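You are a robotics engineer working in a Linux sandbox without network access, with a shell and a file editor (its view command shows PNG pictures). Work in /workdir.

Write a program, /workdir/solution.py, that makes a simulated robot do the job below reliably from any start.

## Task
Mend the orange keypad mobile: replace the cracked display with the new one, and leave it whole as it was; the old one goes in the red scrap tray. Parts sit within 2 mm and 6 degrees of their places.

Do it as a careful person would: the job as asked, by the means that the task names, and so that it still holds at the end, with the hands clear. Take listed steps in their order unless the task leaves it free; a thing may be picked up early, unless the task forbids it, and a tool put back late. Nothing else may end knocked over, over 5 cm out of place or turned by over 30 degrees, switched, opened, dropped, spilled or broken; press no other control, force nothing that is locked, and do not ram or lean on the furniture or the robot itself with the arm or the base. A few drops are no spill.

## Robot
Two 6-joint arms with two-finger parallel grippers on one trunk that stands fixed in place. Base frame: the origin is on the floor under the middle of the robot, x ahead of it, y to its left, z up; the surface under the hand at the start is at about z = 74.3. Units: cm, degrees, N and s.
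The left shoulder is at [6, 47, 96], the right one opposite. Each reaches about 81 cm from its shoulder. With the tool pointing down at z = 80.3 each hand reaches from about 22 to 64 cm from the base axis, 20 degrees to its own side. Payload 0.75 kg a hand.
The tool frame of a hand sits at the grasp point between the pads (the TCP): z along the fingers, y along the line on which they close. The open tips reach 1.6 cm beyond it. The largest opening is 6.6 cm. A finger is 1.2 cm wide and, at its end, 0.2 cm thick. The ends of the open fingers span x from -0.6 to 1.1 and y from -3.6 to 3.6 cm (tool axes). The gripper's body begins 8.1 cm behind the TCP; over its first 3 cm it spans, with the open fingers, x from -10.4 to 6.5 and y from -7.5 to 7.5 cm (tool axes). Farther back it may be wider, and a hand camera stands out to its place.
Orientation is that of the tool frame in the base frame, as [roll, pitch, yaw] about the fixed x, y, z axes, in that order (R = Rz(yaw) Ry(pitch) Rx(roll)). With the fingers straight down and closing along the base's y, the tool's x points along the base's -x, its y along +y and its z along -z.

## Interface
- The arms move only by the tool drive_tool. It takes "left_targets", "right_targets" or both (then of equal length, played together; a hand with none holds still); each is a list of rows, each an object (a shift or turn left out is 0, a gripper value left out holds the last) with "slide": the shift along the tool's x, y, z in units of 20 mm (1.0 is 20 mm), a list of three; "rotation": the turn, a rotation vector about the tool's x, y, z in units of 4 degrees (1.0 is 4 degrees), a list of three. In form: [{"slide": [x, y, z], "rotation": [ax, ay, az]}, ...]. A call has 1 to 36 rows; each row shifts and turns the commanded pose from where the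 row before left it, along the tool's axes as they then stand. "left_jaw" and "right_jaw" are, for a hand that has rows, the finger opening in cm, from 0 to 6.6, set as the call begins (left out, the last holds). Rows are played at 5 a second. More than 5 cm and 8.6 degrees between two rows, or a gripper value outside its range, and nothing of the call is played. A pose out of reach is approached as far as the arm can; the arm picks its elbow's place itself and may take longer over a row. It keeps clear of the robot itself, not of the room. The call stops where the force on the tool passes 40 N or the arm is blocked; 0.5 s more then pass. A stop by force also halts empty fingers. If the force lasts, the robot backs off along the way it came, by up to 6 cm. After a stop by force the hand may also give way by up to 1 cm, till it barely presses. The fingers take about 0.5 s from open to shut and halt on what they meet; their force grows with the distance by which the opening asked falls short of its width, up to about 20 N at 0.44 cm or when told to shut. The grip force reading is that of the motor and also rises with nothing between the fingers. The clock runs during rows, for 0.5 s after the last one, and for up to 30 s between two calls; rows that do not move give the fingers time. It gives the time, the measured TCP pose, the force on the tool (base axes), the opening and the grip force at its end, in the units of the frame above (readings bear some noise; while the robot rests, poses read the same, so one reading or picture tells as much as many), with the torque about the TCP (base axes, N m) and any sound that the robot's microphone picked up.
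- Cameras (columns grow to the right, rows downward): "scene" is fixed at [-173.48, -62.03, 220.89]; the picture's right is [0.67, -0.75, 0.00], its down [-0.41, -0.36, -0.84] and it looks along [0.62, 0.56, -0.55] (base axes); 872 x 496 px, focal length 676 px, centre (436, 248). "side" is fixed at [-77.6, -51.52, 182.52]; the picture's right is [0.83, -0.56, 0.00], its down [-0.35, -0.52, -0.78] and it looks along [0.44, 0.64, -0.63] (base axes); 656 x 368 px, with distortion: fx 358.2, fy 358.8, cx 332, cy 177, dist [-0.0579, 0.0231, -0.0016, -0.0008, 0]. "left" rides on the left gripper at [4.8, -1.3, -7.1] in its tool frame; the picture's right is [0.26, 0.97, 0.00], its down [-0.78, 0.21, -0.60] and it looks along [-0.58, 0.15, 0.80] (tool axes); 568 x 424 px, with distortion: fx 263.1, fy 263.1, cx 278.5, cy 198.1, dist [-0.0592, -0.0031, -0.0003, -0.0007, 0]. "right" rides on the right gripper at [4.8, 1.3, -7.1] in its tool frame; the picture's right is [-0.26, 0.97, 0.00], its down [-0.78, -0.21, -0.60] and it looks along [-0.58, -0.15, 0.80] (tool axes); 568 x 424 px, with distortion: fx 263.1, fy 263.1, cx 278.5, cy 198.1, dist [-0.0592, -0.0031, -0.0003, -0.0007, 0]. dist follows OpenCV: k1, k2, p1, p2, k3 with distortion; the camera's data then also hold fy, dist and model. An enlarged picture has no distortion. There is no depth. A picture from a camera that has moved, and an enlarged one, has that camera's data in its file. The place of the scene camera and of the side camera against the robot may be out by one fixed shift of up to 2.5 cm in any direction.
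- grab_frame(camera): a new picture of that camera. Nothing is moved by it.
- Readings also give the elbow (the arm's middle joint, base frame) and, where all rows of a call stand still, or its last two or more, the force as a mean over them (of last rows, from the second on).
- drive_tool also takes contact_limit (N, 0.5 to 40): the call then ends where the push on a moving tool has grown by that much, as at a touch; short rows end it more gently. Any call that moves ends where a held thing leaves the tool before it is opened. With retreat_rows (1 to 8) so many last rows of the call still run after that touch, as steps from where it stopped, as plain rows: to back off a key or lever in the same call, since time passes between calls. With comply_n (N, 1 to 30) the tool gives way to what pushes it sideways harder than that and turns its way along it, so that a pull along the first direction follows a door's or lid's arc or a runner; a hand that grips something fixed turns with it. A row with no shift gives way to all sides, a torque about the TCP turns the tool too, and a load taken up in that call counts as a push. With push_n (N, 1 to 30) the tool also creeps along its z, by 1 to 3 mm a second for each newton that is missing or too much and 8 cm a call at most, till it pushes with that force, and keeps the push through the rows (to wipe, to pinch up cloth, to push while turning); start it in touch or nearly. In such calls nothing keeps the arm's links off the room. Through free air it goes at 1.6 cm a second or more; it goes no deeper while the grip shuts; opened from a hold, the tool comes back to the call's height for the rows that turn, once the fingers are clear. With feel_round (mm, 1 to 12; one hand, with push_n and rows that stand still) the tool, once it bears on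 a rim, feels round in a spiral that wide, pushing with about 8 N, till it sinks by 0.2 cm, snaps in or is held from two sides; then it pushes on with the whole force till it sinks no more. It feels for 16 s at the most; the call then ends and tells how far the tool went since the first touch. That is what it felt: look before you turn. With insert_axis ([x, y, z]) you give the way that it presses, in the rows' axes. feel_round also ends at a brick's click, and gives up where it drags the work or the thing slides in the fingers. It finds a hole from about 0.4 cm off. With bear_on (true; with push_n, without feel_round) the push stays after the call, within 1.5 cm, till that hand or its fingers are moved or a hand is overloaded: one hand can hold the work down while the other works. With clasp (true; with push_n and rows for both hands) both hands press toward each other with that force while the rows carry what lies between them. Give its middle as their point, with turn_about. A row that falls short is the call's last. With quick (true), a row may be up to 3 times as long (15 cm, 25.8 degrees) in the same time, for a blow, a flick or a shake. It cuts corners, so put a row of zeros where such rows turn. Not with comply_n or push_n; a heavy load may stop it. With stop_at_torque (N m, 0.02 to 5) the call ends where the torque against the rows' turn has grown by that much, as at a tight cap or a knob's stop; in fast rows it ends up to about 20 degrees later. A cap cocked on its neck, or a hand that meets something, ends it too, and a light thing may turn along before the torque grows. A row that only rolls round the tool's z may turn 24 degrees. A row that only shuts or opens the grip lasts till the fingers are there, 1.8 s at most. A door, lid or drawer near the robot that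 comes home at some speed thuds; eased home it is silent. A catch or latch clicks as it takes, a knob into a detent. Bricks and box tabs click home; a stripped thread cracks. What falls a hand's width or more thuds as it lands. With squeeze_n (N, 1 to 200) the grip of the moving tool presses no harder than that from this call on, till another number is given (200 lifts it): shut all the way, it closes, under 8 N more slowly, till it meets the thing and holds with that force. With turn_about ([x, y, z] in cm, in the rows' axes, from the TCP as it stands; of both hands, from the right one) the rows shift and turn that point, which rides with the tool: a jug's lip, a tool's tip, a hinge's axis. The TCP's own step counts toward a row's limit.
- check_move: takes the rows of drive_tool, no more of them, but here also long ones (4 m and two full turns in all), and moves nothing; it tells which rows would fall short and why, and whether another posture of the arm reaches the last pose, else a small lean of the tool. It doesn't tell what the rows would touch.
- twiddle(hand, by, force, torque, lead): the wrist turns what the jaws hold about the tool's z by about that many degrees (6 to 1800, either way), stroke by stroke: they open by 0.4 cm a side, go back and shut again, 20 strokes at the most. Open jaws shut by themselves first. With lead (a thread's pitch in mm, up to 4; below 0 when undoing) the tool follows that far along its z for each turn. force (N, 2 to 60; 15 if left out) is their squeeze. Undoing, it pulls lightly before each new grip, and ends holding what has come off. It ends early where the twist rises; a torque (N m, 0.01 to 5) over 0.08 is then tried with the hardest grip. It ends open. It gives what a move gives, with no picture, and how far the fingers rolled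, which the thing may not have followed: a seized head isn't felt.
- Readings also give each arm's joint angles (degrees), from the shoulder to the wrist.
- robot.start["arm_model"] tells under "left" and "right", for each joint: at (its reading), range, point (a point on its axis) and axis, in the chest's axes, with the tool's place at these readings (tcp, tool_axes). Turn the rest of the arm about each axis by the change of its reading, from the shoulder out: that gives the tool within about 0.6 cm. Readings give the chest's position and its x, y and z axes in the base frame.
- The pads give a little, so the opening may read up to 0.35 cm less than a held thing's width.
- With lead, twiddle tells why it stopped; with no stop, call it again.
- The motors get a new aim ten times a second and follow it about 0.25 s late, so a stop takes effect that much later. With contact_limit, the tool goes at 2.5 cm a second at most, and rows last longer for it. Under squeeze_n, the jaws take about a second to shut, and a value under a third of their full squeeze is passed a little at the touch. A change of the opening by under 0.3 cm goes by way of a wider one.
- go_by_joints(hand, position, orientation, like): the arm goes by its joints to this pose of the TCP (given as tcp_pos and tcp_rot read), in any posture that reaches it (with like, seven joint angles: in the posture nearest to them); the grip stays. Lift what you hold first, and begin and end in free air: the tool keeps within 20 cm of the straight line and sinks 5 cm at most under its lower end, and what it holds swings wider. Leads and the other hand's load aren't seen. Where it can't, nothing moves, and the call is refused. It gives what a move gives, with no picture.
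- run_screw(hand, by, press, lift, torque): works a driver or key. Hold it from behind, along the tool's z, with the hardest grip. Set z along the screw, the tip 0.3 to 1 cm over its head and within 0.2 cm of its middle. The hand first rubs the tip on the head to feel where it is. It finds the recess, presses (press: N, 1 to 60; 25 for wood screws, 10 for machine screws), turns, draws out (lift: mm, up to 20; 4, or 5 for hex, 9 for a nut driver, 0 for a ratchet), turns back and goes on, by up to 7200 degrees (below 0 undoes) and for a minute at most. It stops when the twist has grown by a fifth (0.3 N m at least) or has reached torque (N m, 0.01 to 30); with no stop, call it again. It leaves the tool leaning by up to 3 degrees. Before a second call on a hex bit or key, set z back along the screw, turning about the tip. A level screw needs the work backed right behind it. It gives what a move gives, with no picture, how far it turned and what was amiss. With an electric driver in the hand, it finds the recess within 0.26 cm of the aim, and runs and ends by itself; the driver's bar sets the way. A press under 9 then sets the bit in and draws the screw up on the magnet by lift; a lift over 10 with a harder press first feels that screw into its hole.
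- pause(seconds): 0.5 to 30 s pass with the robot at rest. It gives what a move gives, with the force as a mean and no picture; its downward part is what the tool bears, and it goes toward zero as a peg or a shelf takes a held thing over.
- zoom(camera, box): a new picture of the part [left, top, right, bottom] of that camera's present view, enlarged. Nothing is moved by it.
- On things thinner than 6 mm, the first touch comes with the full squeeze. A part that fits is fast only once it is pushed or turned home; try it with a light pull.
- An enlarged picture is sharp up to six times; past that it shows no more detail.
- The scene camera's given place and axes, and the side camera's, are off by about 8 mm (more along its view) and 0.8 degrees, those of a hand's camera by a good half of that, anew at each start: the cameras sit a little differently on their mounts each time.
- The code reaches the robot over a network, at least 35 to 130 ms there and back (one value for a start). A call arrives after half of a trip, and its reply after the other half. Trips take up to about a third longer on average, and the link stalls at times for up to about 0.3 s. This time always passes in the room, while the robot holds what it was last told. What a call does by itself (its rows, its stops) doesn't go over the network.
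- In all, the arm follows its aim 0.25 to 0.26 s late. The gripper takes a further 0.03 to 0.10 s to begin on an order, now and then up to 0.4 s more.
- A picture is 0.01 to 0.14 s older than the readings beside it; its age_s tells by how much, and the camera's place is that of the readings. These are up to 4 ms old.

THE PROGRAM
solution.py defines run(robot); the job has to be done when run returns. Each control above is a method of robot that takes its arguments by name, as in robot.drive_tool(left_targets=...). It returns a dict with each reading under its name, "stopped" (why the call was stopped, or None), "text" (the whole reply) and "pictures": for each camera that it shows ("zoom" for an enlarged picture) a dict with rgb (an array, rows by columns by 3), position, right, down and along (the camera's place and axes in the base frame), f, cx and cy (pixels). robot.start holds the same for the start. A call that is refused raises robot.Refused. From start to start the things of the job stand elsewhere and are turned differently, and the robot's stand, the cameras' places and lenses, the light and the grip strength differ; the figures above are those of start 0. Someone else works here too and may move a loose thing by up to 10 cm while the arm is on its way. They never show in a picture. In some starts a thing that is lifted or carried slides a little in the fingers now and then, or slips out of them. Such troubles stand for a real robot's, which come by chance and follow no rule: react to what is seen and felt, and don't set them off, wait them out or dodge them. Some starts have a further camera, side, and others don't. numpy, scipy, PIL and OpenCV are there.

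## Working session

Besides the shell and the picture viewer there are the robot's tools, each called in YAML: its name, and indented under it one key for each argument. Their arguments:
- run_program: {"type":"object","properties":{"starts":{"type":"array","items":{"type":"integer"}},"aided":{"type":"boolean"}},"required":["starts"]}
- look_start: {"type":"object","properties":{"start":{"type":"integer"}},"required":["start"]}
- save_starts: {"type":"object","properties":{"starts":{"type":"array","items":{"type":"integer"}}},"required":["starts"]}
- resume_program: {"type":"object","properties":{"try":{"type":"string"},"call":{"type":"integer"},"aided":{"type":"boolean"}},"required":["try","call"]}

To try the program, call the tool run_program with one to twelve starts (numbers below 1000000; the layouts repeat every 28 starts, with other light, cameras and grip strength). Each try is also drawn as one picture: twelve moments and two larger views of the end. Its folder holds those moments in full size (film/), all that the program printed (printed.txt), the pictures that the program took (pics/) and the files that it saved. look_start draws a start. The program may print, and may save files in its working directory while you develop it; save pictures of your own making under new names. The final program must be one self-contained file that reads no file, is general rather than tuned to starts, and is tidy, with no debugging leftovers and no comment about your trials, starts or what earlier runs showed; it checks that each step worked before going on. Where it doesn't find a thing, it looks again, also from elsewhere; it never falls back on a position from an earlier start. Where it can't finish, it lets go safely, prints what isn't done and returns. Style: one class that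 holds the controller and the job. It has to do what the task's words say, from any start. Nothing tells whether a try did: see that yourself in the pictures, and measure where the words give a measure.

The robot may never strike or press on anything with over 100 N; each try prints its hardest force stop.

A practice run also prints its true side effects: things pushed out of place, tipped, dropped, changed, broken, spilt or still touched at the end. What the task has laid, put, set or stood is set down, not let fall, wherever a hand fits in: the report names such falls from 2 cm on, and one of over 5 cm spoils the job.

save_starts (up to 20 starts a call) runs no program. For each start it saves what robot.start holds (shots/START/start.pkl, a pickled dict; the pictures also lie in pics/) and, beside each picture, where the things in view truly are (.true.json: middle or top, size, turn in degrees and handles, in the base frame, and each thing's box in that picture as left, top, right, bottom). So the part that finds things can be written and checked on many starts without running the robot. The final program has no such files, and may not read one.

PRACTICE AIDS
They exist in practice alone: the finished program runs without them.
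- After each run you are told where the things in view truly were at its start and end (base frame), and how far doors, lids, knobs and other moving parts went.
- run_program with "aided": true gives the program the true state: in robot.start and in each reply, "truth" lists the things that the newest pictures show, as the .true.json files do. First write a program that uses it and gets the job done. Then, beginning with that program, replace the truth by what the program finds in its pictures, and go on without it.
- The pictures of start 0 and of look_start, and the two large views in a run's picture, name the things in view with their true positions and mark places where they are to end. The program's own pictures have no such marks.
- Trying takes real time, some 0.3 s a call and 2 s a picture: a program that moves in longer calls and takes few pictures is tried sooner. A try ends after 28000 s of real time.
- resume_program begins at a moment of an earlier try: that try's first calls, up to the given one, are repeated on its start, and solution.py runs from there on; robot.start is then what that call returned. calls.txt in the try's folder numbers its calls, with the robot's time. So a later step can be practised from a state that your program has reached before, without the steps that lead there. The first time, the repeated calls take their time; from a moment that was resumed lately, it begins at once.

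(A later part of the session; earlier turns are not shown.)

```bash
cd /workdir && grep -n -e TRUE -e PULL runs/044_start202/log.txt | sed 's/  */ /g; s/array//g; s/np.float64//g' | cut -c1-170 | head -120; cat src/dev.py
```

```text
15: p10 see tray ok sh0.95 n79 col0.76 [ 20. -12.88 -2.01 0.17 -0.05 -2.99] d [-0. -0.13 -0.01 0.17 -0.05 -2.99] TRUE 20.0,-13.0 z-2.0..0.4 y-3 t0
16: p11 see new ok sh0.88 n142 col0.92 [ 13.82 6. -1.99 0.1 0.31 -23.09] d [ 0.07 0.02 0.01 0.04 0.32 -3.09] TRUE 13.9,6.0 z-2.0..-1.5 y-23 t0
28: p16 see cover ok sh0.97 n486 col0.90 [-0.01 -0. 1.46 0.06 0.29 0.02] d [-0.01 -0. -0.04 0.06 0.29 0.02] TRUE 0.0,0.0 z1.5..2.4 y0 t0
32: p17 see cover ok sh0.98 n456 col0.88 [ 0.19 0.21 2.38 0.96 -0.51 -0.02] d [-0.03 -0. -0. 0.09 0.09 0.05] TRUE 0.2,0.2 z2.3..3.4 y0 t1
36: p19 see cover ok sh0.98 n455 col0.92 [-0.65 -8.85 0.34 0.06 -0.27 0.03] d [ 0. 0. 0.01 -0.02 -0.04 0.02] TRUE -0.7,-9.0 z0.3..1.3 y0 t1
40: p20 see cover ok sh0.83 n421 col0.88 [-1.22 -8.69 -2.08 0.05 0.23 -0.01] d [-0.6 -0.04 -0.64 0.01 0.6 0.11] TRUE -0.6,-8.7 z-2.0..-1.1 y0 t0
44: p21 see battery ok sh0.97 n199 col0.69 [-2.84 0. 0.97 0.4 1.44 0.05] d [-0.02 0. -0.03 0.4 1.44 0.05] TRUE -2.9,0.0 z1.0..2.1 y0 t0
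47: p22 see battery ok sh0.94 n170 col0.71 [-2.61 0.19 1.79 0.73 1.23 -0.03] d [ 0.06 -0.01 -0.04 0.05 1.62 0.06] TRUE -2.7,0.2 z1.9..3.0 y0 t1
51: p24 see battery ok sh0.82 n148 col0.75 [ 9.83 -8.08 0.25 -0.22 -0.3 -0.23] d [ 0. -0. 0.04 -0.34 -0.56 -0.1 ] TRUE 9.8,-8.1 z0.2..1.4 y0 t2
55: p25 see battery ok sh1.00 n206 col0.76 [ 9.57 -7.97 -2.06 -0.34 1.02 -0.15] d [-0.02 -0.01 -0.04 -0.38 0.73 0.14] TRUE 9.6,-8.0 z-2.0..-1.0 y0 t0
59: p26 see speaker ok sh0.93 n120 col0.80 [ 3.4 0. 1.01 0.22 -0.64 -0.03] d [ 0.02 0. 0.01 0.22 -0.64 -0.03] TRUE 3.4,0.0 z1.0..2.0 y0 t0
62: p27 see speaker ok sh1.00 n113 col0.72 [ 3.6 0.14 1.89 0.68 -2.03 -0.1 ] d [ 0.06 -0.01 -0.02 0. -1.53 -0.08] TRUE 3.6,0.2 z2.0..3.0 y0 t1
66: p29 see speaker ok sh1.00 n113 col0.60 [11.56 -1.46 1.02 0.26 -0.62 -0.25] d [ 0.01 -0. -0. -0.04 -0.4 -0.01] TRUE 11.6,-1.4 z1.0..2.1 y0 t1
70: p30 see speaker ok sh1.00 n129 col0.68 [11.19 -1.29 -2.11 0.21 -0.47 -0.14] d [-0.03 -0.03 -0.06 0.34 -0.64 -0.16] TRUE 11.2,-1.3 z-2.0..-1.0 y0 t0
74: p31 see camera ok sh0.90 n88 col0.76 [5.18 0. 0.96 0.44 0.22 0.07] d [-0.02 0. -0.04 0.44 0.22 0.07] TRUE 5.2,0.0 z1.0..2.0 y0 t0
77: p32 see camera ok sh0.96 n80 col0.58 [ 5.38 0.19 1.85 0.18 -0.14 -0.07] d [ 0.06 0.01 0.03 -0.11 0.15 0.04] TRUE 5.4,0.2 z1.9..2.9 y0 t0
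81: p34 see camera ok sh0.96 n82 col0.73 [14.48 -4.37 0.68 0.22 -0.52 -0.1 ] d [ 0.01 0. 0.02 -0.07 -0.48 0. ] TRUE 14.5,-4.4 z0.6..1.6 y0 t0
85: p35 see camera ok sh0.94 n92 col0.70 [14.24 -4.35 -1.94 -0.14 0.08 -0.01] d [ 0.05 -0.02 0.01 -0.27 -0.39 0.04] TRUE 14.2,-4.4 z-2.0..-1.1 y0 t0
89: p36 see frame ok sh0.87 n215 col0.67 [-0. 0. 0.34 -0.05 0.15 -0.04] d [-0. 0. 0.01 -0.05 0.15 -0.04] TRUE 0.0,0.0 z0.3..1.8 y0 t0
93: p37 see frame ok sh0.87 n177 col0.54 [ 0.17 0.16 1.15 0.45 -0.66 -0.21] d [ 0.02 0.01 0.02 -0.03 -0.17 0.06] TRUE 0.1,0.2 z1.1..2.7 y0 t1
97: p39 see frame ok sh0.96 n282 col0.32 [ -3.65 -16.2 0.4 0.34 0.06 -0.34] d [ 0. -0. -0.01 0.03 0.13 -0.03] TRUE -3.7,-16.3 z0.4..1.9 y0 t0
101: p40 see frame ok sh0.96 n327 col0.43 [ -3.73 -16.12 -2.06 -0.12 -0.01 0.22] d [-0. -0.02 -0.02 -0.42 0.34 0.01] TRUE -3.8,-16.1 z-2.0..-0.6 y0 t0
105: p41 see board ok sh0.91 n177 col0.80 [0.01 0.04 0.91 1.44 0.36 0.2 ] d [0.01 0.04 0.01 1.44 0.36 0.2 ] TRUE 0.0,0.0 z0.9..1.3 y0 t0
108: p42 see board ok sh0.82 n125 col0.74 [ 0.12 0.15 1.59 0.53 0.1 -0.23] d [ 0.04 0.01 -0.04 0.14 0.38 0.05] TRUE 0.1,0.2 z1.6..2.2 y0 t1
112: p44 see board ok sh0.97 n146 col0.84 [-1.74 8.69 0.56 0.17 -0.05 0.08] d [ 0. -0.01 0. 0.01 -0.11 -0.09] TRUE -1.7,8.7 z0.5..1.1 y0 t0
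116: p45 see board ok sh0.97 n202 col0.85 [-1.49 8.55 -2.03 0.05 0.29 0.11] d [-0.01 -0.04 -0.05 -0.11 0.45 0.2 ] TRUE -1.5,8.5 z-2.0..-1.6 y0 t0
120: p46 see old ok sh0.95 n192 col0.73 [ 3.2 -0. 0.34 -0.39 0.06 -0.02] d [ 0. -0. 0.04 -0.39 0.06 -0.02] TRUE 3.2,0.0 z0.3..0.8 y0 t0
123: p47 see old ok sh0.99 n168 col0.52 [ 3.37 0.34 1.67 0.74 -0.65 0.07] d [-0.07 0.01 0.02 -0.23 0.24 -0. ] TRUE 3.4,0.3 z1.6..2.3 y0 t1
127: p48 see tray ok sh0.96 n52 col0.68 [ 19.88 -12.89 -2.16 0.27 0.27 -3.04] d [-0.11 -0.02 -0.15 0.09 0.32 -0.05] TRUE 20.0,-13.0 z-2.0..0.4 y-3 t0
128: p49 see old ok sh0.99 n177 col0.80 [ 19.96 -12.94 1.6 0.4 0.09 -3.11] d [-0. -0. -0.01 -0.13 0.11 0.03] TRUE 20.1,-13.0 z1.6..2.2 y-3 t1
132: p50 see old ok sh1.00 n206 col0.86 [ 19.83 -12.99 -1.66 -0.26 0.45 -3.43] d [ 0.01 -0.06 -0.03 -0.46 -0.17 -0. ] TRUE 19.9,-13.1 z-1.6..-1.1 y-3 t0
133: PULL new [ 13.82 6. -1.99 0.1 0.31 -23.09] ('right', ([13.75, 6. , -1.31]), 15, ([ 2.74, -2.91, 0. ]), (1.0611025994146122))
138: PULLED new [ 13.82 6. -1.99 0.1 0.31 -23.09] TRUE 9.6,9.0 z-2.0..-1.5 y-25 t0
144: p54 see new ok sh0.89 n154 col0.94 [ 9.69 8.98 -2.07 0.16 -0.21 -24.85] d [-0.05 -0.04 -0.07 0.19 -0.18 -4.85] TRUE 9.6,9.0 z-2.0..-1.5 y-25 t0
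148: p56 see new ok sh1.00 n162 col0.93 [ 9.66 8.97 -2.09 -0.01 0.09 -24.8 ] d [-0.03 -0.03 -0.01 -0.23 0.26 0.04] TRUE 9.6,9.0 z-2.0..-1.5 y-25 t0
151: p57 see new ok sh1.00 n143 col0.71 [ 9.39 9.06 -1.1 0.15 0.65 -24.84] d [-0.03 0.01 0.02 -0.22 -0.02 -0.19] TRUE 9.4,9.1 z-1.0..-0.4 y-25 t1
160: p58 see new ok sh1.00 n123 col0.55 [ 2.88 -0.22 2.35 0.18 0.03 0.44] d [ 0. -0. -0. -0.01 0.03 -0.04] TRUE 2.9,-0.2 z2.3..2.9 y0 t0
171: p59 see new ok sh0.94 n135 col0.56 [ 3.22 -0.03 0.3 -0.23 0.07 -0.05] d [-0.01 -0. -0.03 -0.27 0.54 0.02] TRUE 3.2,0.0 z0.3..0.9 y0 t0
175: p60 see new ok sh0.94 n153 col0.80 [ 3.21 -0.03 0.3 -0.6 0.15 -0.07] d [-0.01 -0. 0. -0.37 0.08 -0.02] TRUE 3.2,0.0 z0.3..0.8 y0 t0
179: p61 see new ok sh0.95 n160 col0.85 [ 3.21 -0.01 0.31 -0.63 -0.43 0.09] d [ 0.01 -0.01 0.01 -0.63 -0.43 0.09] TRUE 3.2,0.0 z0.3..0.8 y0 t0
182: p62 see new ok sh0.93 n150 col0.86 [ 3.2 -0.01 0.3 -0.14 -0.07 0.04] d [ 0. -0.01 0. -0.14 -0.07 0.04] TRUE 3.2,0.0 z0.3..0.8 y0 t0
184: PULL board [-1.49 8.55 -2.03 0.05 0.29 0.11] ('left', ([-2. , 8.25, -1.77]), 15, ([-3.54, -1.87, 0. ]), (1.3986008356611557))
189: PULLED board [-5.03 6.68 -2.03 0.05 0.29 0.11] TRUE -2.0,8.1 z-2.0..-1.6 y0 t0
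195: p66 see board ok sh0.98 n222 col0.87 [-2.07 8.14 -2.03 0.22 0.2 0.12] d [-0.07 -0.11 -0.03 0.22 0.2 0.12] TRUE -2.0,8.1 z-2.0..-1.6 y0 t0
199: p68 see board ok sh0.96 n210 col0.93 [-2.03 8.1 -2.04 0. 0.28 0.16] d [ 0.04 -0.04 -0.02 -0.21 0.08 0.04] TRUE -2.0,8.1 z-2.0..-1.6 y0 t0
202: p69 see board ok sh0.95 n145 col0.87 [-1.82 8.29 -0.9 0.84 -0.24 -0.68] d [ 0.08 0.02 0.03 0.06 0.07 -0.75] TRUE -1.8,8.2 z-0.9..-0.3 y-1 t1
218: p71 see board ok sh0.84 n127 col0.71 [-0.07 -0.34 1.51 -0.23 0.58 -0.48] d [ 0.01 0.01 0.02 0.49 -0.13 -0.09] TRUE -0.1,-0.3 z1.5..2.0 y0 t1
233: p72 see board ok sh0.80 n122 col0.70 [ 0.02 0.03 1.03 0.02 1.28 -0.47] d [ 0. 0.02 0.1 0.08 1.27 -0.18] TRUE 0.0,0.0 z0.9..1.4 y0 t0
237: p73 see board ok sh0.77 n154 col0.77 [ 0.02 -0.01 1.04 0.8 1.8 -0.5 ] d [-0. -0.05 0. 0.78 0.52 -0.02] TRUE 0.0,0.0 z0.9..1.3 y0 t0
241: p74 see board ok sh0.89 n193 col0.58 [ 0. -0.04 0.9 0.37 0.18 0.18] d [ 0. -0.04 0. 0.37 0.18 0.18] TRUE 0.0,0.0 z0.9..1.3 y0 t0
244: p75 see board ok sh0.96 n111 col0.74 [ 0.03 -0.04 0.91 0.01 0.55 0.19] d [ 0.03 -0.04 0.01 0.01 0.55 0.19] TRUE 0.0,0.0 z0.9..1.3 y0 t0
246: PULL frame [ -3.73 -16.12 -2.06 -0.12 -0.01 0.22] ('left', ([ -0.5 , -14. , -0.78]), 15, ([-3.3 , -2.26, 0. ]), (3.2288244286266305))
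251: PULLED frame [ -7.04 -18.38 -2.06 -0.12 -0.01 0.22] TRUE -4.6,-16.6 z-2.0..-0.6 y1 t0
257: p79 see frame ok sh0.89 n333 col0.76 [ -4.49 -16.53 -1.95 -0.17 0.63 1.22] d [ 0.01 -0.03 0.05 -0.17 0.63 1.22] TRUE -4.6,-16.6 z-2.0..-0.6 y1 t0
261: p81 see frame ok sh0.95 n345 col0.56 [ -4.94 -16.5 -1.89 -0.01 -0.12 0.97] d [-0.45 0.04 0.06 0.15 -0.75 -0.25] TRUE -4.6,-16.6 z-2.0..-0.6 y1 t0
264: p82 see frame ok sh0.94 n282 col0.32 [ -4.48 -16.34 -1.01 1.18 -1.33 0.98] d [ 0.06 0.01 -0.08 0.3 -0.13 0.07] TRUE -4.2,-16.4 z-1.2..0.6 y1 t2
275: p84 see frame ok sh0.83 n220 col0.52 [-0.12 0.07 2. 0.7 -0.35 0.2 ] d [-0. 0.01 0.02 0.62 -0.45 0.16] TRUE -0.1,0.1 z2.0..3.4 y0 t0
296: p86 see frame ok sh0.89 n194 col0.62 [-0.02 0. 0.38 -0.67 -0.06 -0.22] d [ 0.02 -0. -0.01 0.04 -0.36 -0.06] TRUE 0.0,0.0 z0.3..1.8 y0 t1
300: p87 see frame ok sh0.91 n225 col0.67 [-0. -0. 0.37 0.06 -0.21 -0.16] d [ 0.01 -0. -0.01 0.73 -0.15 0.06] TRUE 0.0,0.0 z0.3..1.8 y0 t0
303: p88 see frame ok sh0.82 n210 col0.69 [-0. 0. 0.33 0.13 0.32 -0.18] d [-0. 0. -0. 0.13 0.32 -0.18] TRUE 0.0,0.0 z0.3..1.8 y0 t0
312: p90 see camera ok sh0.88 n86 col0.71 [14.17 -4.4 -2.01 -0.01 -0.05 0.19] d [-0.08 -0.05 -0.07 0.13 -0.13 0.2 ] TRUE 14.2,-4.4 z-2.0..-1.1 y0 t0
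315: p91 see camera ok sh0.97 n84 col0.73 [14.47 -4.26 -1.1 0.28 -0.67 0.11] d [ 0.03 0. 0.04 -0.09 0.07 0.01] TRUE 14.5,-4.3 z-1.1..-0.1 y0 t1
325: p92 see camera ok sh0.95 n78 col0.77 [ 4.84 -0.27 2.01 -0.43 0.04 0.3 ] d [-0.01 -0.01 -0.02 0.06 -0.08 0.06] TRUE 4.9,-0.3 z2.0..3.0 y0 t1
340: p93 see camera ok sh0.93 n75 col0.72 [ 5.12 -0.08 1. 0.15 0.2 -0.15] d [-0.01 -0. -0.02 0.05 0.18 0.04] TRUE 5.1,-0.1 z1.0..2.0 y0 t1
344: p94 see camera ok sh0.92 n90 col0.76 [ 5.13 -0.05 0.96 0.47 0.08 -0.11] d [ 0. 0.03 -0.04 0.32 -0.12 0.04] TRUE 5.2,-0.1 z1.0..2.0 y0 t0
348: p95 see camera ok sh0.86 n84 col0.68 [ 5.12 -0.05 0.98 0.49 0.09 0. ] d [-0.08 -0.05 -0.02 0.49 0.09 0. ] TRUE 5.2,-0.1 z1.0..2.0 y0 t0
351: p96 see camera ok sh1.00 n99 col0.59 [ 5.15 -0.05 1.02 -1.86 -0.57 -0. ] d [-0.05 -0.05 0.02 -1.86 -0.57 -0. ] TRUE 5.2,-0.1 z1.0..2.0 y0 t0
356: p98 see speaker ok sh1.00 n129 col0.71 [11.17 -1.27 -2.01 0.07 -0.12 0.07] d [-0.02 0.03 0.09 -0.14 0.35 0.2 ] TRUE 11.2,-1.3 z-2.0..-1.0 y0 t0
359: p99 see speaker ok sh1.00 n113 col0.65 [11.45 -0.96 -0.91 0.77 -1.79 -0.19] d [-0.04 -0.01 0. 0.03 -0.98 -0.05] TRUE 11.4,-0.9 z-0.9..0.2 y0 t1
372: p100 see speaker ok sh1.00 n112 col0.57 [ 3.11 -0.1 2.25 -1.21 -0.07 0.02] d [ 0.01 0. 0.02 -0.08 -0.34 0.06] TRUE 3.1,-0.1 z2.2..3.3 y0 t2
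383: p101 see speaker ok sh0.99 n112 col0.73 [ 3.38 -0.05 1.04 -1.05 0.39 0.03] d [ 0.01 0. 0.02 -0.09 -0.46 0.02] TRUE 3.4,-0.1 z1.0..2.1 y0 t2
387: p102 see speaker ok sh1.00 n128 col0.76 [ 3.38 -0.02 1.02 0.22 -0.75 -0.3 ] d [-0.01 0.02 -0.03 1.27 -1.13 -0.34] TRUE 3.4,-0.1 z1.0..2.0 y0 t0
391: p103 see speaker ok sh1.00 n120 col0.78 [ 3.39 -0.02 1.01 0.02 -0.7 -0.3 ] d [ 0.01 -0.02 0.01 0.02 -0.7 -0.3 ] TRUE 3.4,-0.1 z1.0..2.0 y0 t0
394: p104 see speaker ok sh0.98 n119 col0.69 [ 3.37 -0.02 1.01 0.4 -1.19 -0.31] d [-0.01 -0.02 0.01 0.4 -1.19 -0.31] TRUE 3.4,-0.1 z1.0..2.0 y0 t0
396: PULL battery [ 9.57 -7.97 -2.06 -0.34 1.02 -0.15] ('left', ([ 9.5 , -8. , -0.87]), 15, ([-0.46, -3.97, 0. ]), (4.017772403097742))
401: PULLED battery [ 9.12 -11.95 -2.06 -0.34 1.02 -0.15] TRUE 9.6,-8.2 z-2.0..-1.0 y1 t0
407: p108 see battery ok sh1.00 n104 col0.63 [ 9.64 -8.09 -2.03 -0.14 0.63 0.88] d [ 0.14 0.16 -0.03 -0.14 0.63 0.88] TRUE 9.6,-8.2 z-2.0..-1.0 y1 t0
411: p110 see battery ok sh1.00 n206 col0.75 [ 9.61 -8.18 -2.03 -0.03 0.24 0.62] d [-0.03 -0.08 0. 0.1 -0.4 -0.26] TRUE 9.6,-8.2 z-2.0..-1.0 y1 t0
414: p111 see battery ok sh1.00 n178 col0.76 [ 9.87 -8.03 -1.27 0.32 0.6 0.57] d [ 0.02 -0. -0.05 -0.04 0.76 -0.07] TRUE 9.8,-8.0 z-1.2..-0.1 y1 t1
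426: p112 see battery ok sh0.96 n173 col0.69 [-3.25 -0.45 2.09 -0.38 1.26 0.08] d [-0. 0. -0.01 0.27 0.19 -0.01] TRUE -3.3,-0.4 z2.1..3.2 y0 t0
443: p113 see battery ok sh0.89 n160 col0.70 [-2.83 0.02 0.98 -0.04 1.63 0.41] d [-0.02 -0.01 -0.02 -0.11 1.53 0.16] TRUE -2.8,0.0 z1.0..2.1 y0 t0
447: p114 see battery ok sh0.97 n199 col0.69 [-2.83 0.03 0.98 0.46 1.71 0.36] d [-0. 0.01 -0. 0.5 0.08 -0.05] TRUE -2.8,0.0 z1.0..2.1 y0 t0
451: p115 see battery ok sh0.97 n199 col0.60 [-2.84 0.02 0.97 0.5 1.42 0.22] d [-0.02 0.02 -0.03 0.5 1.42 0.22] TRUE -2.8,0.0 z1.0..2.1 y0 t0
454: p116 see battery ok sh0.99 n160 col0.77 [-2.8 0.04 1.02 -0.48 0.12 0.25] d [ 0.02 0.04 0.02 -0.48 0.12 0.25] TRUE -2.8,0.0 z1.0..2.1 y0 t0
456: PULL cover [-1.22 -8.69 -2.08 0.05 0.23 -0.01] ('left', ([-1.25, -8.75, -1.03]), 15, ([-3.07, -2.56, 0. ]), (1.7656328744179415))
461: PULLED cover [ -4.29 -11.25 -2.08 0.05 0.23 -0.01] TRUE -0.9,-8.9 z-2.0..-1.1 y0 t0
467: p120 see cover ok sh0.97 n470 col0.94 [-0.85 -8.9 -1.99 -0.25 0.45 0.41] d [-0.1 0.1 0.01 -0.25 0.45 0.41] TRUE -0.9,-8.9 z-2.0..-1.1 y0 t0
471: p122 see cover ok sh0.96 n489 col0.93 [-0.91 -8.88 -2.12 0.52 -0.15 0.14] d [-0.06 0.02 -0.13 0.76 -0.6 -0.27] TRUE -0.9,-8.9 z-2.0..-1.1 y0 t0
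474: p123 see cover ok sh0.98 n454 col0.92 [-0.52 -8.73 -1.28 1.31 -1.15 -0.17] d [ 0.07 -0. -0.01 0.12 -0.11 -0.19] TRUE -0.6,-8.7 z-1.2..-0.1 y0 t1
484: p125 see cover ok sh0.98 n455 col0.87 [-0.18 0.06 2.84 0.1 0.16 -0.16] d [-0. 0. -0. 0.06 0.03 -0.02] TRUE -0.2,0.1 z2.8..3.7 y0 t0
503: p126 see cover ok sh0.98 n456 col0.87 [ 0.03 -0.01 1.52 -0.17 0.04 -0.1 ] d [-0. -0. 0. -0.06 0.13 0.03] TRUE 0.0,0.0 z1.5..2.4 y0 t0
507: p127 see cover ok sh0.98 n484 col0.90 [ 0.02 -0.01 1.47 -0.08 0.33 -0.11] d [-0.02 0. -0.05 0.09 0.29 -0.01] TRUE 0.0,0.0 z1.5..2.4 y0 t0
510: p128 see cover ok sh0.96 n463 col0.89 [-0.01 -0. 1.46 0.24 0.29 -0.11] d [-0.01 -0. -0.04 0.24 0.29 -0.11] TRUE 0.0,0.0 z1.5..2.4 y0 t0


# ================= development wrapper
import pickle,time,builtins,traceback
np.set_printoptions(precision=2,suppress=True,linewidth=220)
def L(*a):
    with open('log.txt','a') as f: builtins.print(*a,file=f)
def print(*a): builtins.print(*a); L('PRINT',*a)
WORDS=(('cover','back cover'),('frame','middle frame'),('board','main board'),('battery','battery'),('speaker','speaker'),('camera','camera module'),('old','cracked'),('new','new display'),('shell','front shell'),('tray','scrap tray'))
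class Spy:
    def __init__(s,r): s.r=r; s.start=r.start; s.Refused=r.Refused; s.n=0; s.last=r.start; s.time=0; s.truth=r.start.get('truth'); s.shot=None
    def __getattr__(s,name):
        f=getattr(s.r,name)
        def call(**k):
            s.n+=1; r=f(**k); s.time=r.get('time',s.time)
            if name in ('grab_frame','zoom'): s.shot=list(r['pictures'].values())[0]; s.truth=r.get('truth')
            else: s.last=r
            extra=[l[:250] for l in r['text'].split('\n') if l.startswith(('heard','stopped','row')) ]
            if r.get('stopped') or extra: L('  !',s.time,r.get('stopped'),extra)
            return r
        return call
def overlay(pic,scene,moving,text):
    im=np.clip(pic.rgb,0,255).astype(np.uint8).copy()
    for c in cv2.findContours(pic.hidden,cv2.RETR_LIST,cv2.CHAIN_APPROX_SIMPLE)[0]: cv2.polylines(im,[c],True,(120,120,0))
    e=visible_edges(pic,scene,moving)
    if len(e.X):
        r,found,_=edge_offsets(pic,e,2)
        for uv,g in zip(e.uv,found&(abs(r)<1)): cv2.circle(im,tuple(int(v) for v in uv.round()),1,(0,255,0) if g else (255,0,255),-1)
    cv2.putText(im,text,(3,14),0,.5,(255,255,0)); return im
class Dev(Mender):
    def __init__(s,robot):
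        s.nv=0; s.moves=[]; s.origin=None; super().__init__(Spy(robot))
        t=s.true().get('shell'); s.origin=t and t['centre']
    def true(s):
        tr=s.robot.truth; out={}
        for t in (tr.get('things',[]) if isinstance(tr,dict) else tr or []):
            for key,word in WORDS:
                if 'centre' in t and word in t['name']: out[key]=t
        return out
    def T(s,name):
        t=s.true().get(name); o=s.origin
        if not t or not o: return ''
        return f"TRUE {o[1]-t['centre'][1]:.1f},{t['centre'][0]-o[0]:.1f} z{t['foot_top_z'][0]-76.3:.1f}..{t['foot_top_z'][1]-76.3:.1f} y{t['yaw']+90:.0f} t{t.get('tilt')}"
    def state(s): return dict(estimate=s.estimate,covariance=s.covariance,arms=[{k:(v.name if k=='held' and v else v) for k,v in vars(a).items()} for a in s.arms],active=s.active and s.active.side,
        parts={n:dict(T=p.T,place=p.place,**({'grip':{**vars(p.grip),'arm':p.grip.arm.side}} if hasattr(p,'grip') else {})) for n,p in s.parts.items()},ribs=s.ribs.astype('f2'),clutter=s.clutter.astype('f2'),mat_seen=s.mat_seen,off_mat=s.off_mat,clicks=s.clicks)
    def photograph(s,arm,box=None):
        pic=super().photograph(arm,box); s.nv+=1; pic.no=s.nv; shot=dict(s.robot.shot); shot['rgb']=cv2.imencode('.png',shot['rgb'])[1]
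        import zlib; open(f'p{s.nv:03d}.pkl','wb').write(zlib.compress(pickle.dumps(dict(shot=shot,side=arm.side,state=s.state(),truth=s.true(),origin=s.origin)),1))
        return pic
    def save(s,pic,scene,moving,tag): cv2.imwrite(f'v{pic.no:03d}{tag}.jpg',overlay(pic,scene,moving,f'{pic.no} {tag}')[:,:,::-1])
    def fix(s,arm,pic,span=None,guess=None):
        before=s.tip(arm); ok=super().fix(arm,pic,span,guess); sc=s.scene(s.view(arm)); mv=[0]+[i+1 for i,p in enumerate(s.known()) if p.place=='seat']
        e=visible_edges(pic,sc,mv); n=0
        if len(e.X): r,f,_=edge_offsets(pic,e,2); n=int((f&(abs(r)<1)).sum())
        L(f'   p{pic.no} fix',arm.side[0],'ok' if ok else 'FAILED',f'{n}/{len(e.X)} jump',gap(before,s.tip(arm)),'tip',s.tip(arm)[:3,3]); s.save(pic,sc,mv,'fix'); return ok
    def measure(s,arm,pic,part,*a,**k):
        f=super().measure(arm,pic,part,*a,**k)
        return f if s.quiet else s.show(arm,pic,part,f)
    quiet=0
    def all_fits(s,arm,pic,part,guess):
        s.quiet+=1
        try: fits=super().all_fits(arm,pic,part,guess)
        finally: s.quiet-=1
        s.show(arm,pic,part,fits[0]); return fits
    def study(s,part,before):
        L('  study',part.name); s.quiet+=1; t=time.process_time()
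        try: super().study(part,before)
        finally: s.quiet-=1
        L('  studied',apply(part.T,part.middle),'up',part.T[:3,2],'t%.0f'%slope(part.T),s.T(part.name),'cpu %.0f'%(time.process_time()-t))
    def show(s,arm,pic,part,f):
        sc=s.scene(s.view(arm),but=part)
        L(f'   p{pic.no} see {part.name}','ok' if f.good else 'BAD',f'sh{f.share:.2f} n{f.count} col{f.colours:.2f}',untwist(f.pose),'d',untwist(inv(part.T)@f.pose),s.T(part.name)); s.save(pic,sc+[(as_lit(part.shape,f.pose) if slope(f.pose)>TUMBLED else part.shape,s.view(arm)@f.pose)],[len(sc)],part.name); return f
    def calibrate(s,arm):
        m=arm.mount; ok=super().calibrate(arm); L('mount',arm.side,ok,arm.mount[:3,3]-m[:3,3]); return ok
    def glide(s,arm,goals,step=1.5,opening=None):
        q0=arm.q; super().glide(arm,goals,step,opening); e=gap(goals[-1],s.tip(arm))
        s.moves.append((arm.side,step,bool(arm.held),q0,s.joints(arm,goals[-1]),arm.q,inverse(arm,arm.aim),e))
    def play(s,arm,commands,opening=None):
        q0=arm.q; super().play(arm,commands,opening)
        if len(commands)==1: s.steps.append((arm.side,commands[0]-q0-sag(q0),arm.q-q0))
        if s.verbose and arm.held: L('      ->',untwist(inv(arm.held.seat)@arm.held.T),'did',arm.q-q0,'F',s.robot.last[arm.side+'_force'][2])
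    steps=[]
    verbose=False
    def insert(s,arm):
        L('  insert',s.robot.time); s.verbose=True
        try: return super().insert(arm)
        finally: s.verbose=False
    def pick(s,part,grip,leeway):
        L(f'== pick {part.name} from {part.place} t={s.robot.time} call {s.robot.n} cpu {time.process_time():.0f}',grip.arm.side,'at',grip.T[:3,3],'dir %.0f lean %.0f cost %.1f'%(heading(grip.T),np.degrees(np.arcsin(grip.T[2,0])),grip.cost))
        ok=super().pick(part,grip,leeway); a=grip.arm
        if ok: L('  held w',a.opening,'grasp off',untwist(grip.T@a.grasp),'clicks',s.clicks)
        return ok
    def relax(s,arm,opening=None,rows=3):
        super().relax(arm,opening,rows)
        if opening==0: L('  shut w',arm.opening,'tip',s.tip(arm)[:3,3])
    def settle(s,arm,goal,*a,**k):
        n=s.robot.n; m=super().settle(arm,goal,*a,**k); L('     settle',s.robot.n-n,gap(goal,s.tip(arm))); return m
    def carry(s,arm,goal): L('  carry to',untwist(goal)); super().carry(arm,goal)
    def let_go(s,arm,place): L('  let go',untwist(arm.held.T),'F',s.robot.last[arm.side+'_force']); super().let_go(arm,place)
    def bear_down(s,arm,d): super().bear_down(arm,d); L('  bear',d,'tip',s.tip(arm)[:3,3],'F',s.robot.last[arm.side+'_force'],'clicks',s.clicks)
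    def check_seat(s,part,t): L('  check',part.name,s.robot.time); super().check_seat(part,t); L('  checked',part.place)
    def take_aim(s,arm):
        t,T=s.robot.time,s.tip(arm); super().take_aim(arm); L('  aim %.1f s'%(s.robot.time-t),gap(T,s.tip(arm)))
    def dump(s):
        for a in s.arms: L(a.side,'leads',a.leads[0],a.leads[1])
        pickle.dump(s.steps,open('steps.pkl','wb'))
        L('END t',s.robot.time,'calls',s.robot.n,'pics',s.nv,'cpu %.0f'%time.process_time(),'jig',s.estimate[:4]); pickle.dump((s.moves,s.state()),open('moves.pkl','wb'))
def run(robot):
    S=Dev(robot)
    try: S.work()
    except Exception: print(traceback.format_exc())
    finally: S.dump()
```

```bash
cd /workdir && grep -n "    def \|^def \|^class " src/2_class.py src/1_base.py | cut -c1-140
```

```text
src/2_class.py:14:class Mender:
src/2_class.py:20:    def __init__(self, robot):
src/2_class.py:43:    def make_arm(self, side, slot):
src/2_class.py:59:    def read(self, reply):
src/2_class.py:69:    def listen(self, reply):
src/2_class.py:75:    def jig(self, estimate=None):
src/2_class.py:79:    def tip(self, arm, estimate=None, q=None):
src/2_class.py:84:    def joints(self, arm, tips):
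src/2_class.py:88:    def view(self, arm):
src/2_class.py:94:    def play(self, arm, commands, opening=None):
src/2_class.py:119:    def take_aim(self, arm):
src/2_class.py:130:    def command(arm, q, step=0.0):
src/2_class.py:135:    def path(self, arm, goals, step):
src/2_class.py:147:    def glide(self, arm, goals, step=1.5, opening=None):
src/2_class.py:157:    def fly(self, arm, stops, step, opening=None):
src/2_class.py:168:    def nudge(self, arm, step):
src/2_class.py:174:    def learn(arm, step, miss, rate):
src/2_class.py:180:    def line_up(self, arm, goal, tolerance):
src/2_class.py:184:        def miss(q):
src/2_class.py:201:    def swing(self, arm, height, strain, patience):
src/2_class.py:217:    def lower(self, arm, height):
src/2_class.py:223:    def lift(self, arm, by):
src/2_class.py:227:    def settle(self, arm, goal, tolerance=0.08, opening=None):
src/2_class.py:237:    def relax(self, arm, opening=None, rows=3):
src/2_class.py:241:    def bear_down(self, arm, degrees):
src/2_class.py:247:    def rise(self, arm, by, step=0.5):
src/2_class.py:250:    def travel(self, arm, goal, opening=OPEN):
src/2_class.py:270:    def retire(self, arm):
src/2_class.py:283:    def photograph(self, arm, box=None):
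src/2_class.py:293:    def close_up(self, arm, part, margin=0.3, also=()):
src/2_class.py:302:    def known(self, but=None):
src/2_class.py:305:    def scene(self, view, but=None):
src/2_class.py:308:    def fit_jig(self, pic, guess, span, with_parts):
src/2_class.py:331:    def fix(self, arm, pic, span=None, guess=None):
src/2_class.py:344:        def error(x):
src/2_class.py:362:    def measure(self, arm, pic, part, starts, sigma, span=0.0, turns=(0,), axes=np.eye(4)):
src/2_class.py:371:        def scene(form, T):
src/2_class.py:391:    def ground(self, part):
src/2_class.py:396:    def rested(self, arm, part, T, heights):
src/2_class.py:405:    def tipped(part, vector):
src/2_class.py:408:    def leaning(self, arm, part, level, heights):
src/2_class.py:422:    def laid_flat(self, arm, part, guess, heights):
src/2_class.py:427:    def measure_loose(self, arm, pic, part, guess, span):
src/2_class.py:450:    def measure_tumbled(self, arm, pic, part, starts, span):
src/2_class.py:454:    def tumbles(self, arm, pic, part, guess):
src/2_class.py:465:    def ranked(fits):
src/2_class.py:472:    def all_fits(self, arm, pic, part, guess):
src/2_class.py:480:    def doubtful(part, fit):
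src/2_class.py:484:    def study(self, part, before):
src/2_class.py:517:    def adopt(part, T):
src/2_class.py:523:    def likelier(part, plain, odd):
src/2_class.py:528:    def measure_held(self, arm, pic=None):
src/2_class.py:541:    def look_closely(self, arm, part):
src/2_class.py:548:    def inspect(self, arm, part):
src/2_class.py:562:    def side_look(self, part, seen):
src/2_class.py:573:    def check_seat(self, part, tolerance):
src/2_class.py:583:    def lose(self, part, why):
src/2_class.py:589:    def overview(self, arm):
src/2_class.py:596:    def map_mat(self, arm, pic):
src/2_class.py:622:    def look_at(self, target, distance, arms=None, directions=range(0, 360, 45), leans=(15, 30, 0, -15), opening=OPEN):
src/2_class.py:642:    def spot(self, arm, pic, part):
src/2_class.py:667:    def find(self, part):
src/2_class.py:685:    def survey_places():
src/2_class.py:688:    def find_phone(self):
src/2_class.py:710:    def calibrate(self, arm):
src/2_class.py:723:    def first_fix(self, arm):
src/2_class.py:739:    def fit_phone(pic, view):
src/2_class.py:745:    def survey(self):
src/2_class.py:758:    def heights(self, but=None, extra=(), surroundings=True):
src/2_class.py:767:    def roughness(self):
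src/2_class.py:772:    def depth(heights, poses, points):
src/2_class.py:777:    def strain(self, arm, tips):
src/2_class.py:787:    def grips(self, part, in_phone, leans=LEANS):
src/2_class.py:807:    def tilts(part, angle, lean):
src/2_class.py:822:    def cost(self, grip, poses, heights, in_phone):
src/2_class.py:836:    def takes(self, part, in_phone):
src/2_class.py:862:    def resemblance(grip, failed):
src/2_class.py:867:    def free_spots(self, part, heights):
src/2_class.py:885:    def goals(self, part, place, heights):
src/2_class.py:894:    def best_move(self, part, grips, place, spots, costs, heights):
src/2_class.py:907:    def plan(self, part, place, reserved=()):
src/2_class.py:928:    def plan_pull(self, part):
src/2_class.py:954:    def reservations(self, part):
src/2_class.py:958:        def keep(other, T, margin):
src/2_class.py:982:    def pick(self, part, grip, leeway):
src/2_class.py:1029:    def reach_round(self, arm, part, goal):
src/2_class.py:1052:    def draw_nearer(self, part):
src/2_class.py:1067:    def landmarks(part):
src/2_class.py:1071:    def carry(self, arm, goal):
src/2_class.py:1091:    def let_go(self, arm, place):
src/2_class.py:1097:    def set_down(self, arm, goal, place):
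src/2_class.py:1115:    def put_on_mat(self, arm, goal):
src/2_class.py:1133:    def put_in_tray(self, arm, goal):
src/2_class.py:1146:    def misfit(self, part, T=None):
src/2_class.py:1152:    def sight_seat(self, arm):
src/2_class.py:1158:    def insert(self, arm):
src/2_class.py:1190:    def click_home(self, part):
src/2_class.py:1220:    def back_off(self):
src/2_class.py:1239:    def bring(self, part, place):
src/2_class.py:1260:    def unfinished(self):
src/2_class.py:1267:    def on_jig(part):
src/2_class.py:1271:    def step(self):
src/2_class.py:1290:    def mend(self):
src/2_class.py:1307:    def work(self):
src/2_class.py:1322:def run(robot):
src/1_base.py:20:def pose(rotation=None, position=(0, 0, 0)):
src/1_base.py:28:def rotation_by(vector):
src/1_base.py:32:def shift(x=0.0, y=0.0, z=0.0):
src/1_base.py:36:def turn(x=0.0, y=0.0, z=0.0):
src/1_base.py:40:def apply(T, points):
src/1_base.py:45:def twist(x):
src/1_base.py:49:def untwist(T):
src/1_base.py:53:def gap(A, B):
src/1_base.py:58:def between(A, B, share):
src/1_base.py:63:def heading(T):
src/1_base.py:69:def slope(T):
src/1_base.py:73:def levelled(T, z):
src/1_base.py:77:def unit(v):
src/1_base.py:81:def crossing(lines, guess):
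src/1_base.py:112:def contrast_tables(ceiling):
src/1_base.py:127:def block(colour, x, y, z, corner=0.05, bevel=0.0, edges='t', side=None):
src/1_base.py:136:def patch(colour, x, y, z, edges='t'):
src/1_base.py:140:def disc(colour, x, y, z, rx, ry=None, edges='t'):
src/1_base.py:146:def pair(near, far):
src/1_base.py:150:def outline(solid, up, step):
src/1_base.py:168:def other_edges(solid, step):
src/1_base.py:175:def shape(solids, step=0.2):
src/1_base.py:188:def as_lit(form, T):
src/1_base.py:194:def box_corners(lo, hi):
src/1_base.py:198:def display(face, marks):
src/1_base.py:251:def kind(title, form, seat=(0, 0, 0), rim=0.0, low=0.0, width=0.0, along=(0,), others=(), symmetry=360, clicks=0):
src/1_base.py:292:def lens_of(shot):
src/1_base.py:299:def bluish(rgb):
src/1_base.py:303:def picture(shot, gain=(1, 1, 1), scene=()):
src/1_base.py:317:def project(lens, X):
src/1_base.py:326:def rays(lens, uv):
src/1_base.py:333:def sample(image, uv):
src/1_base.py:338:def in_view(pic, uv):
src/1_base.py:343:def likeness(pic, rgb, colour):
src/1_base.py:361:def cast(scene, directions):
src/1_base.py:391:def apart(form, A, B):
src/1_base.py:397:def moved(scene, moving, motion):
src/1_base.py:401:def visible_edges(pic, scene, moving):
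src/1_base.py:433:def edge_offsets(pic, edges, reach):
src/1_base.py:448:def edge_jacobian(pic, edges, T):
src/1_base.py:455:def refine(pic, scene, moving, start, sigma, reaches=(6, 4, 2), traced=None):
src/1_base.py:480:def search(pic, scene, moving, start, span, turns=(0,)):
src/1_base.py:506:def agreement(pic, scene, k):
src/1_base.py:534:def cells(points):
src/1_base.py:540:def disk(radius):
src/1_base.py:544:def grown(image, margin):
src/1_base.py:548:def height_map(members):
src/1_base.py:558:def stamp(form, angle):
src/1_base.py:567:def sightings(pic, view, scene, thing, levels):
src/1_base.py:612:def about(axis, angle):
src/1_base.py:621:def forward(arm, q):
src/1_base.py:628:def inverse(arm, T):
src/1_base.py:640:def sag(q):
src/1_base.py:646:def hand_pose(direction, lean):
src/1_base.py:651:def finger_points(opening):
src/1_base.py:660:def finger_edges(opening):
src/1_base.py:672:def finger_mask(pic, mount, opening):
src/1_base.py:685:def fit_mount(mount, shots):
```

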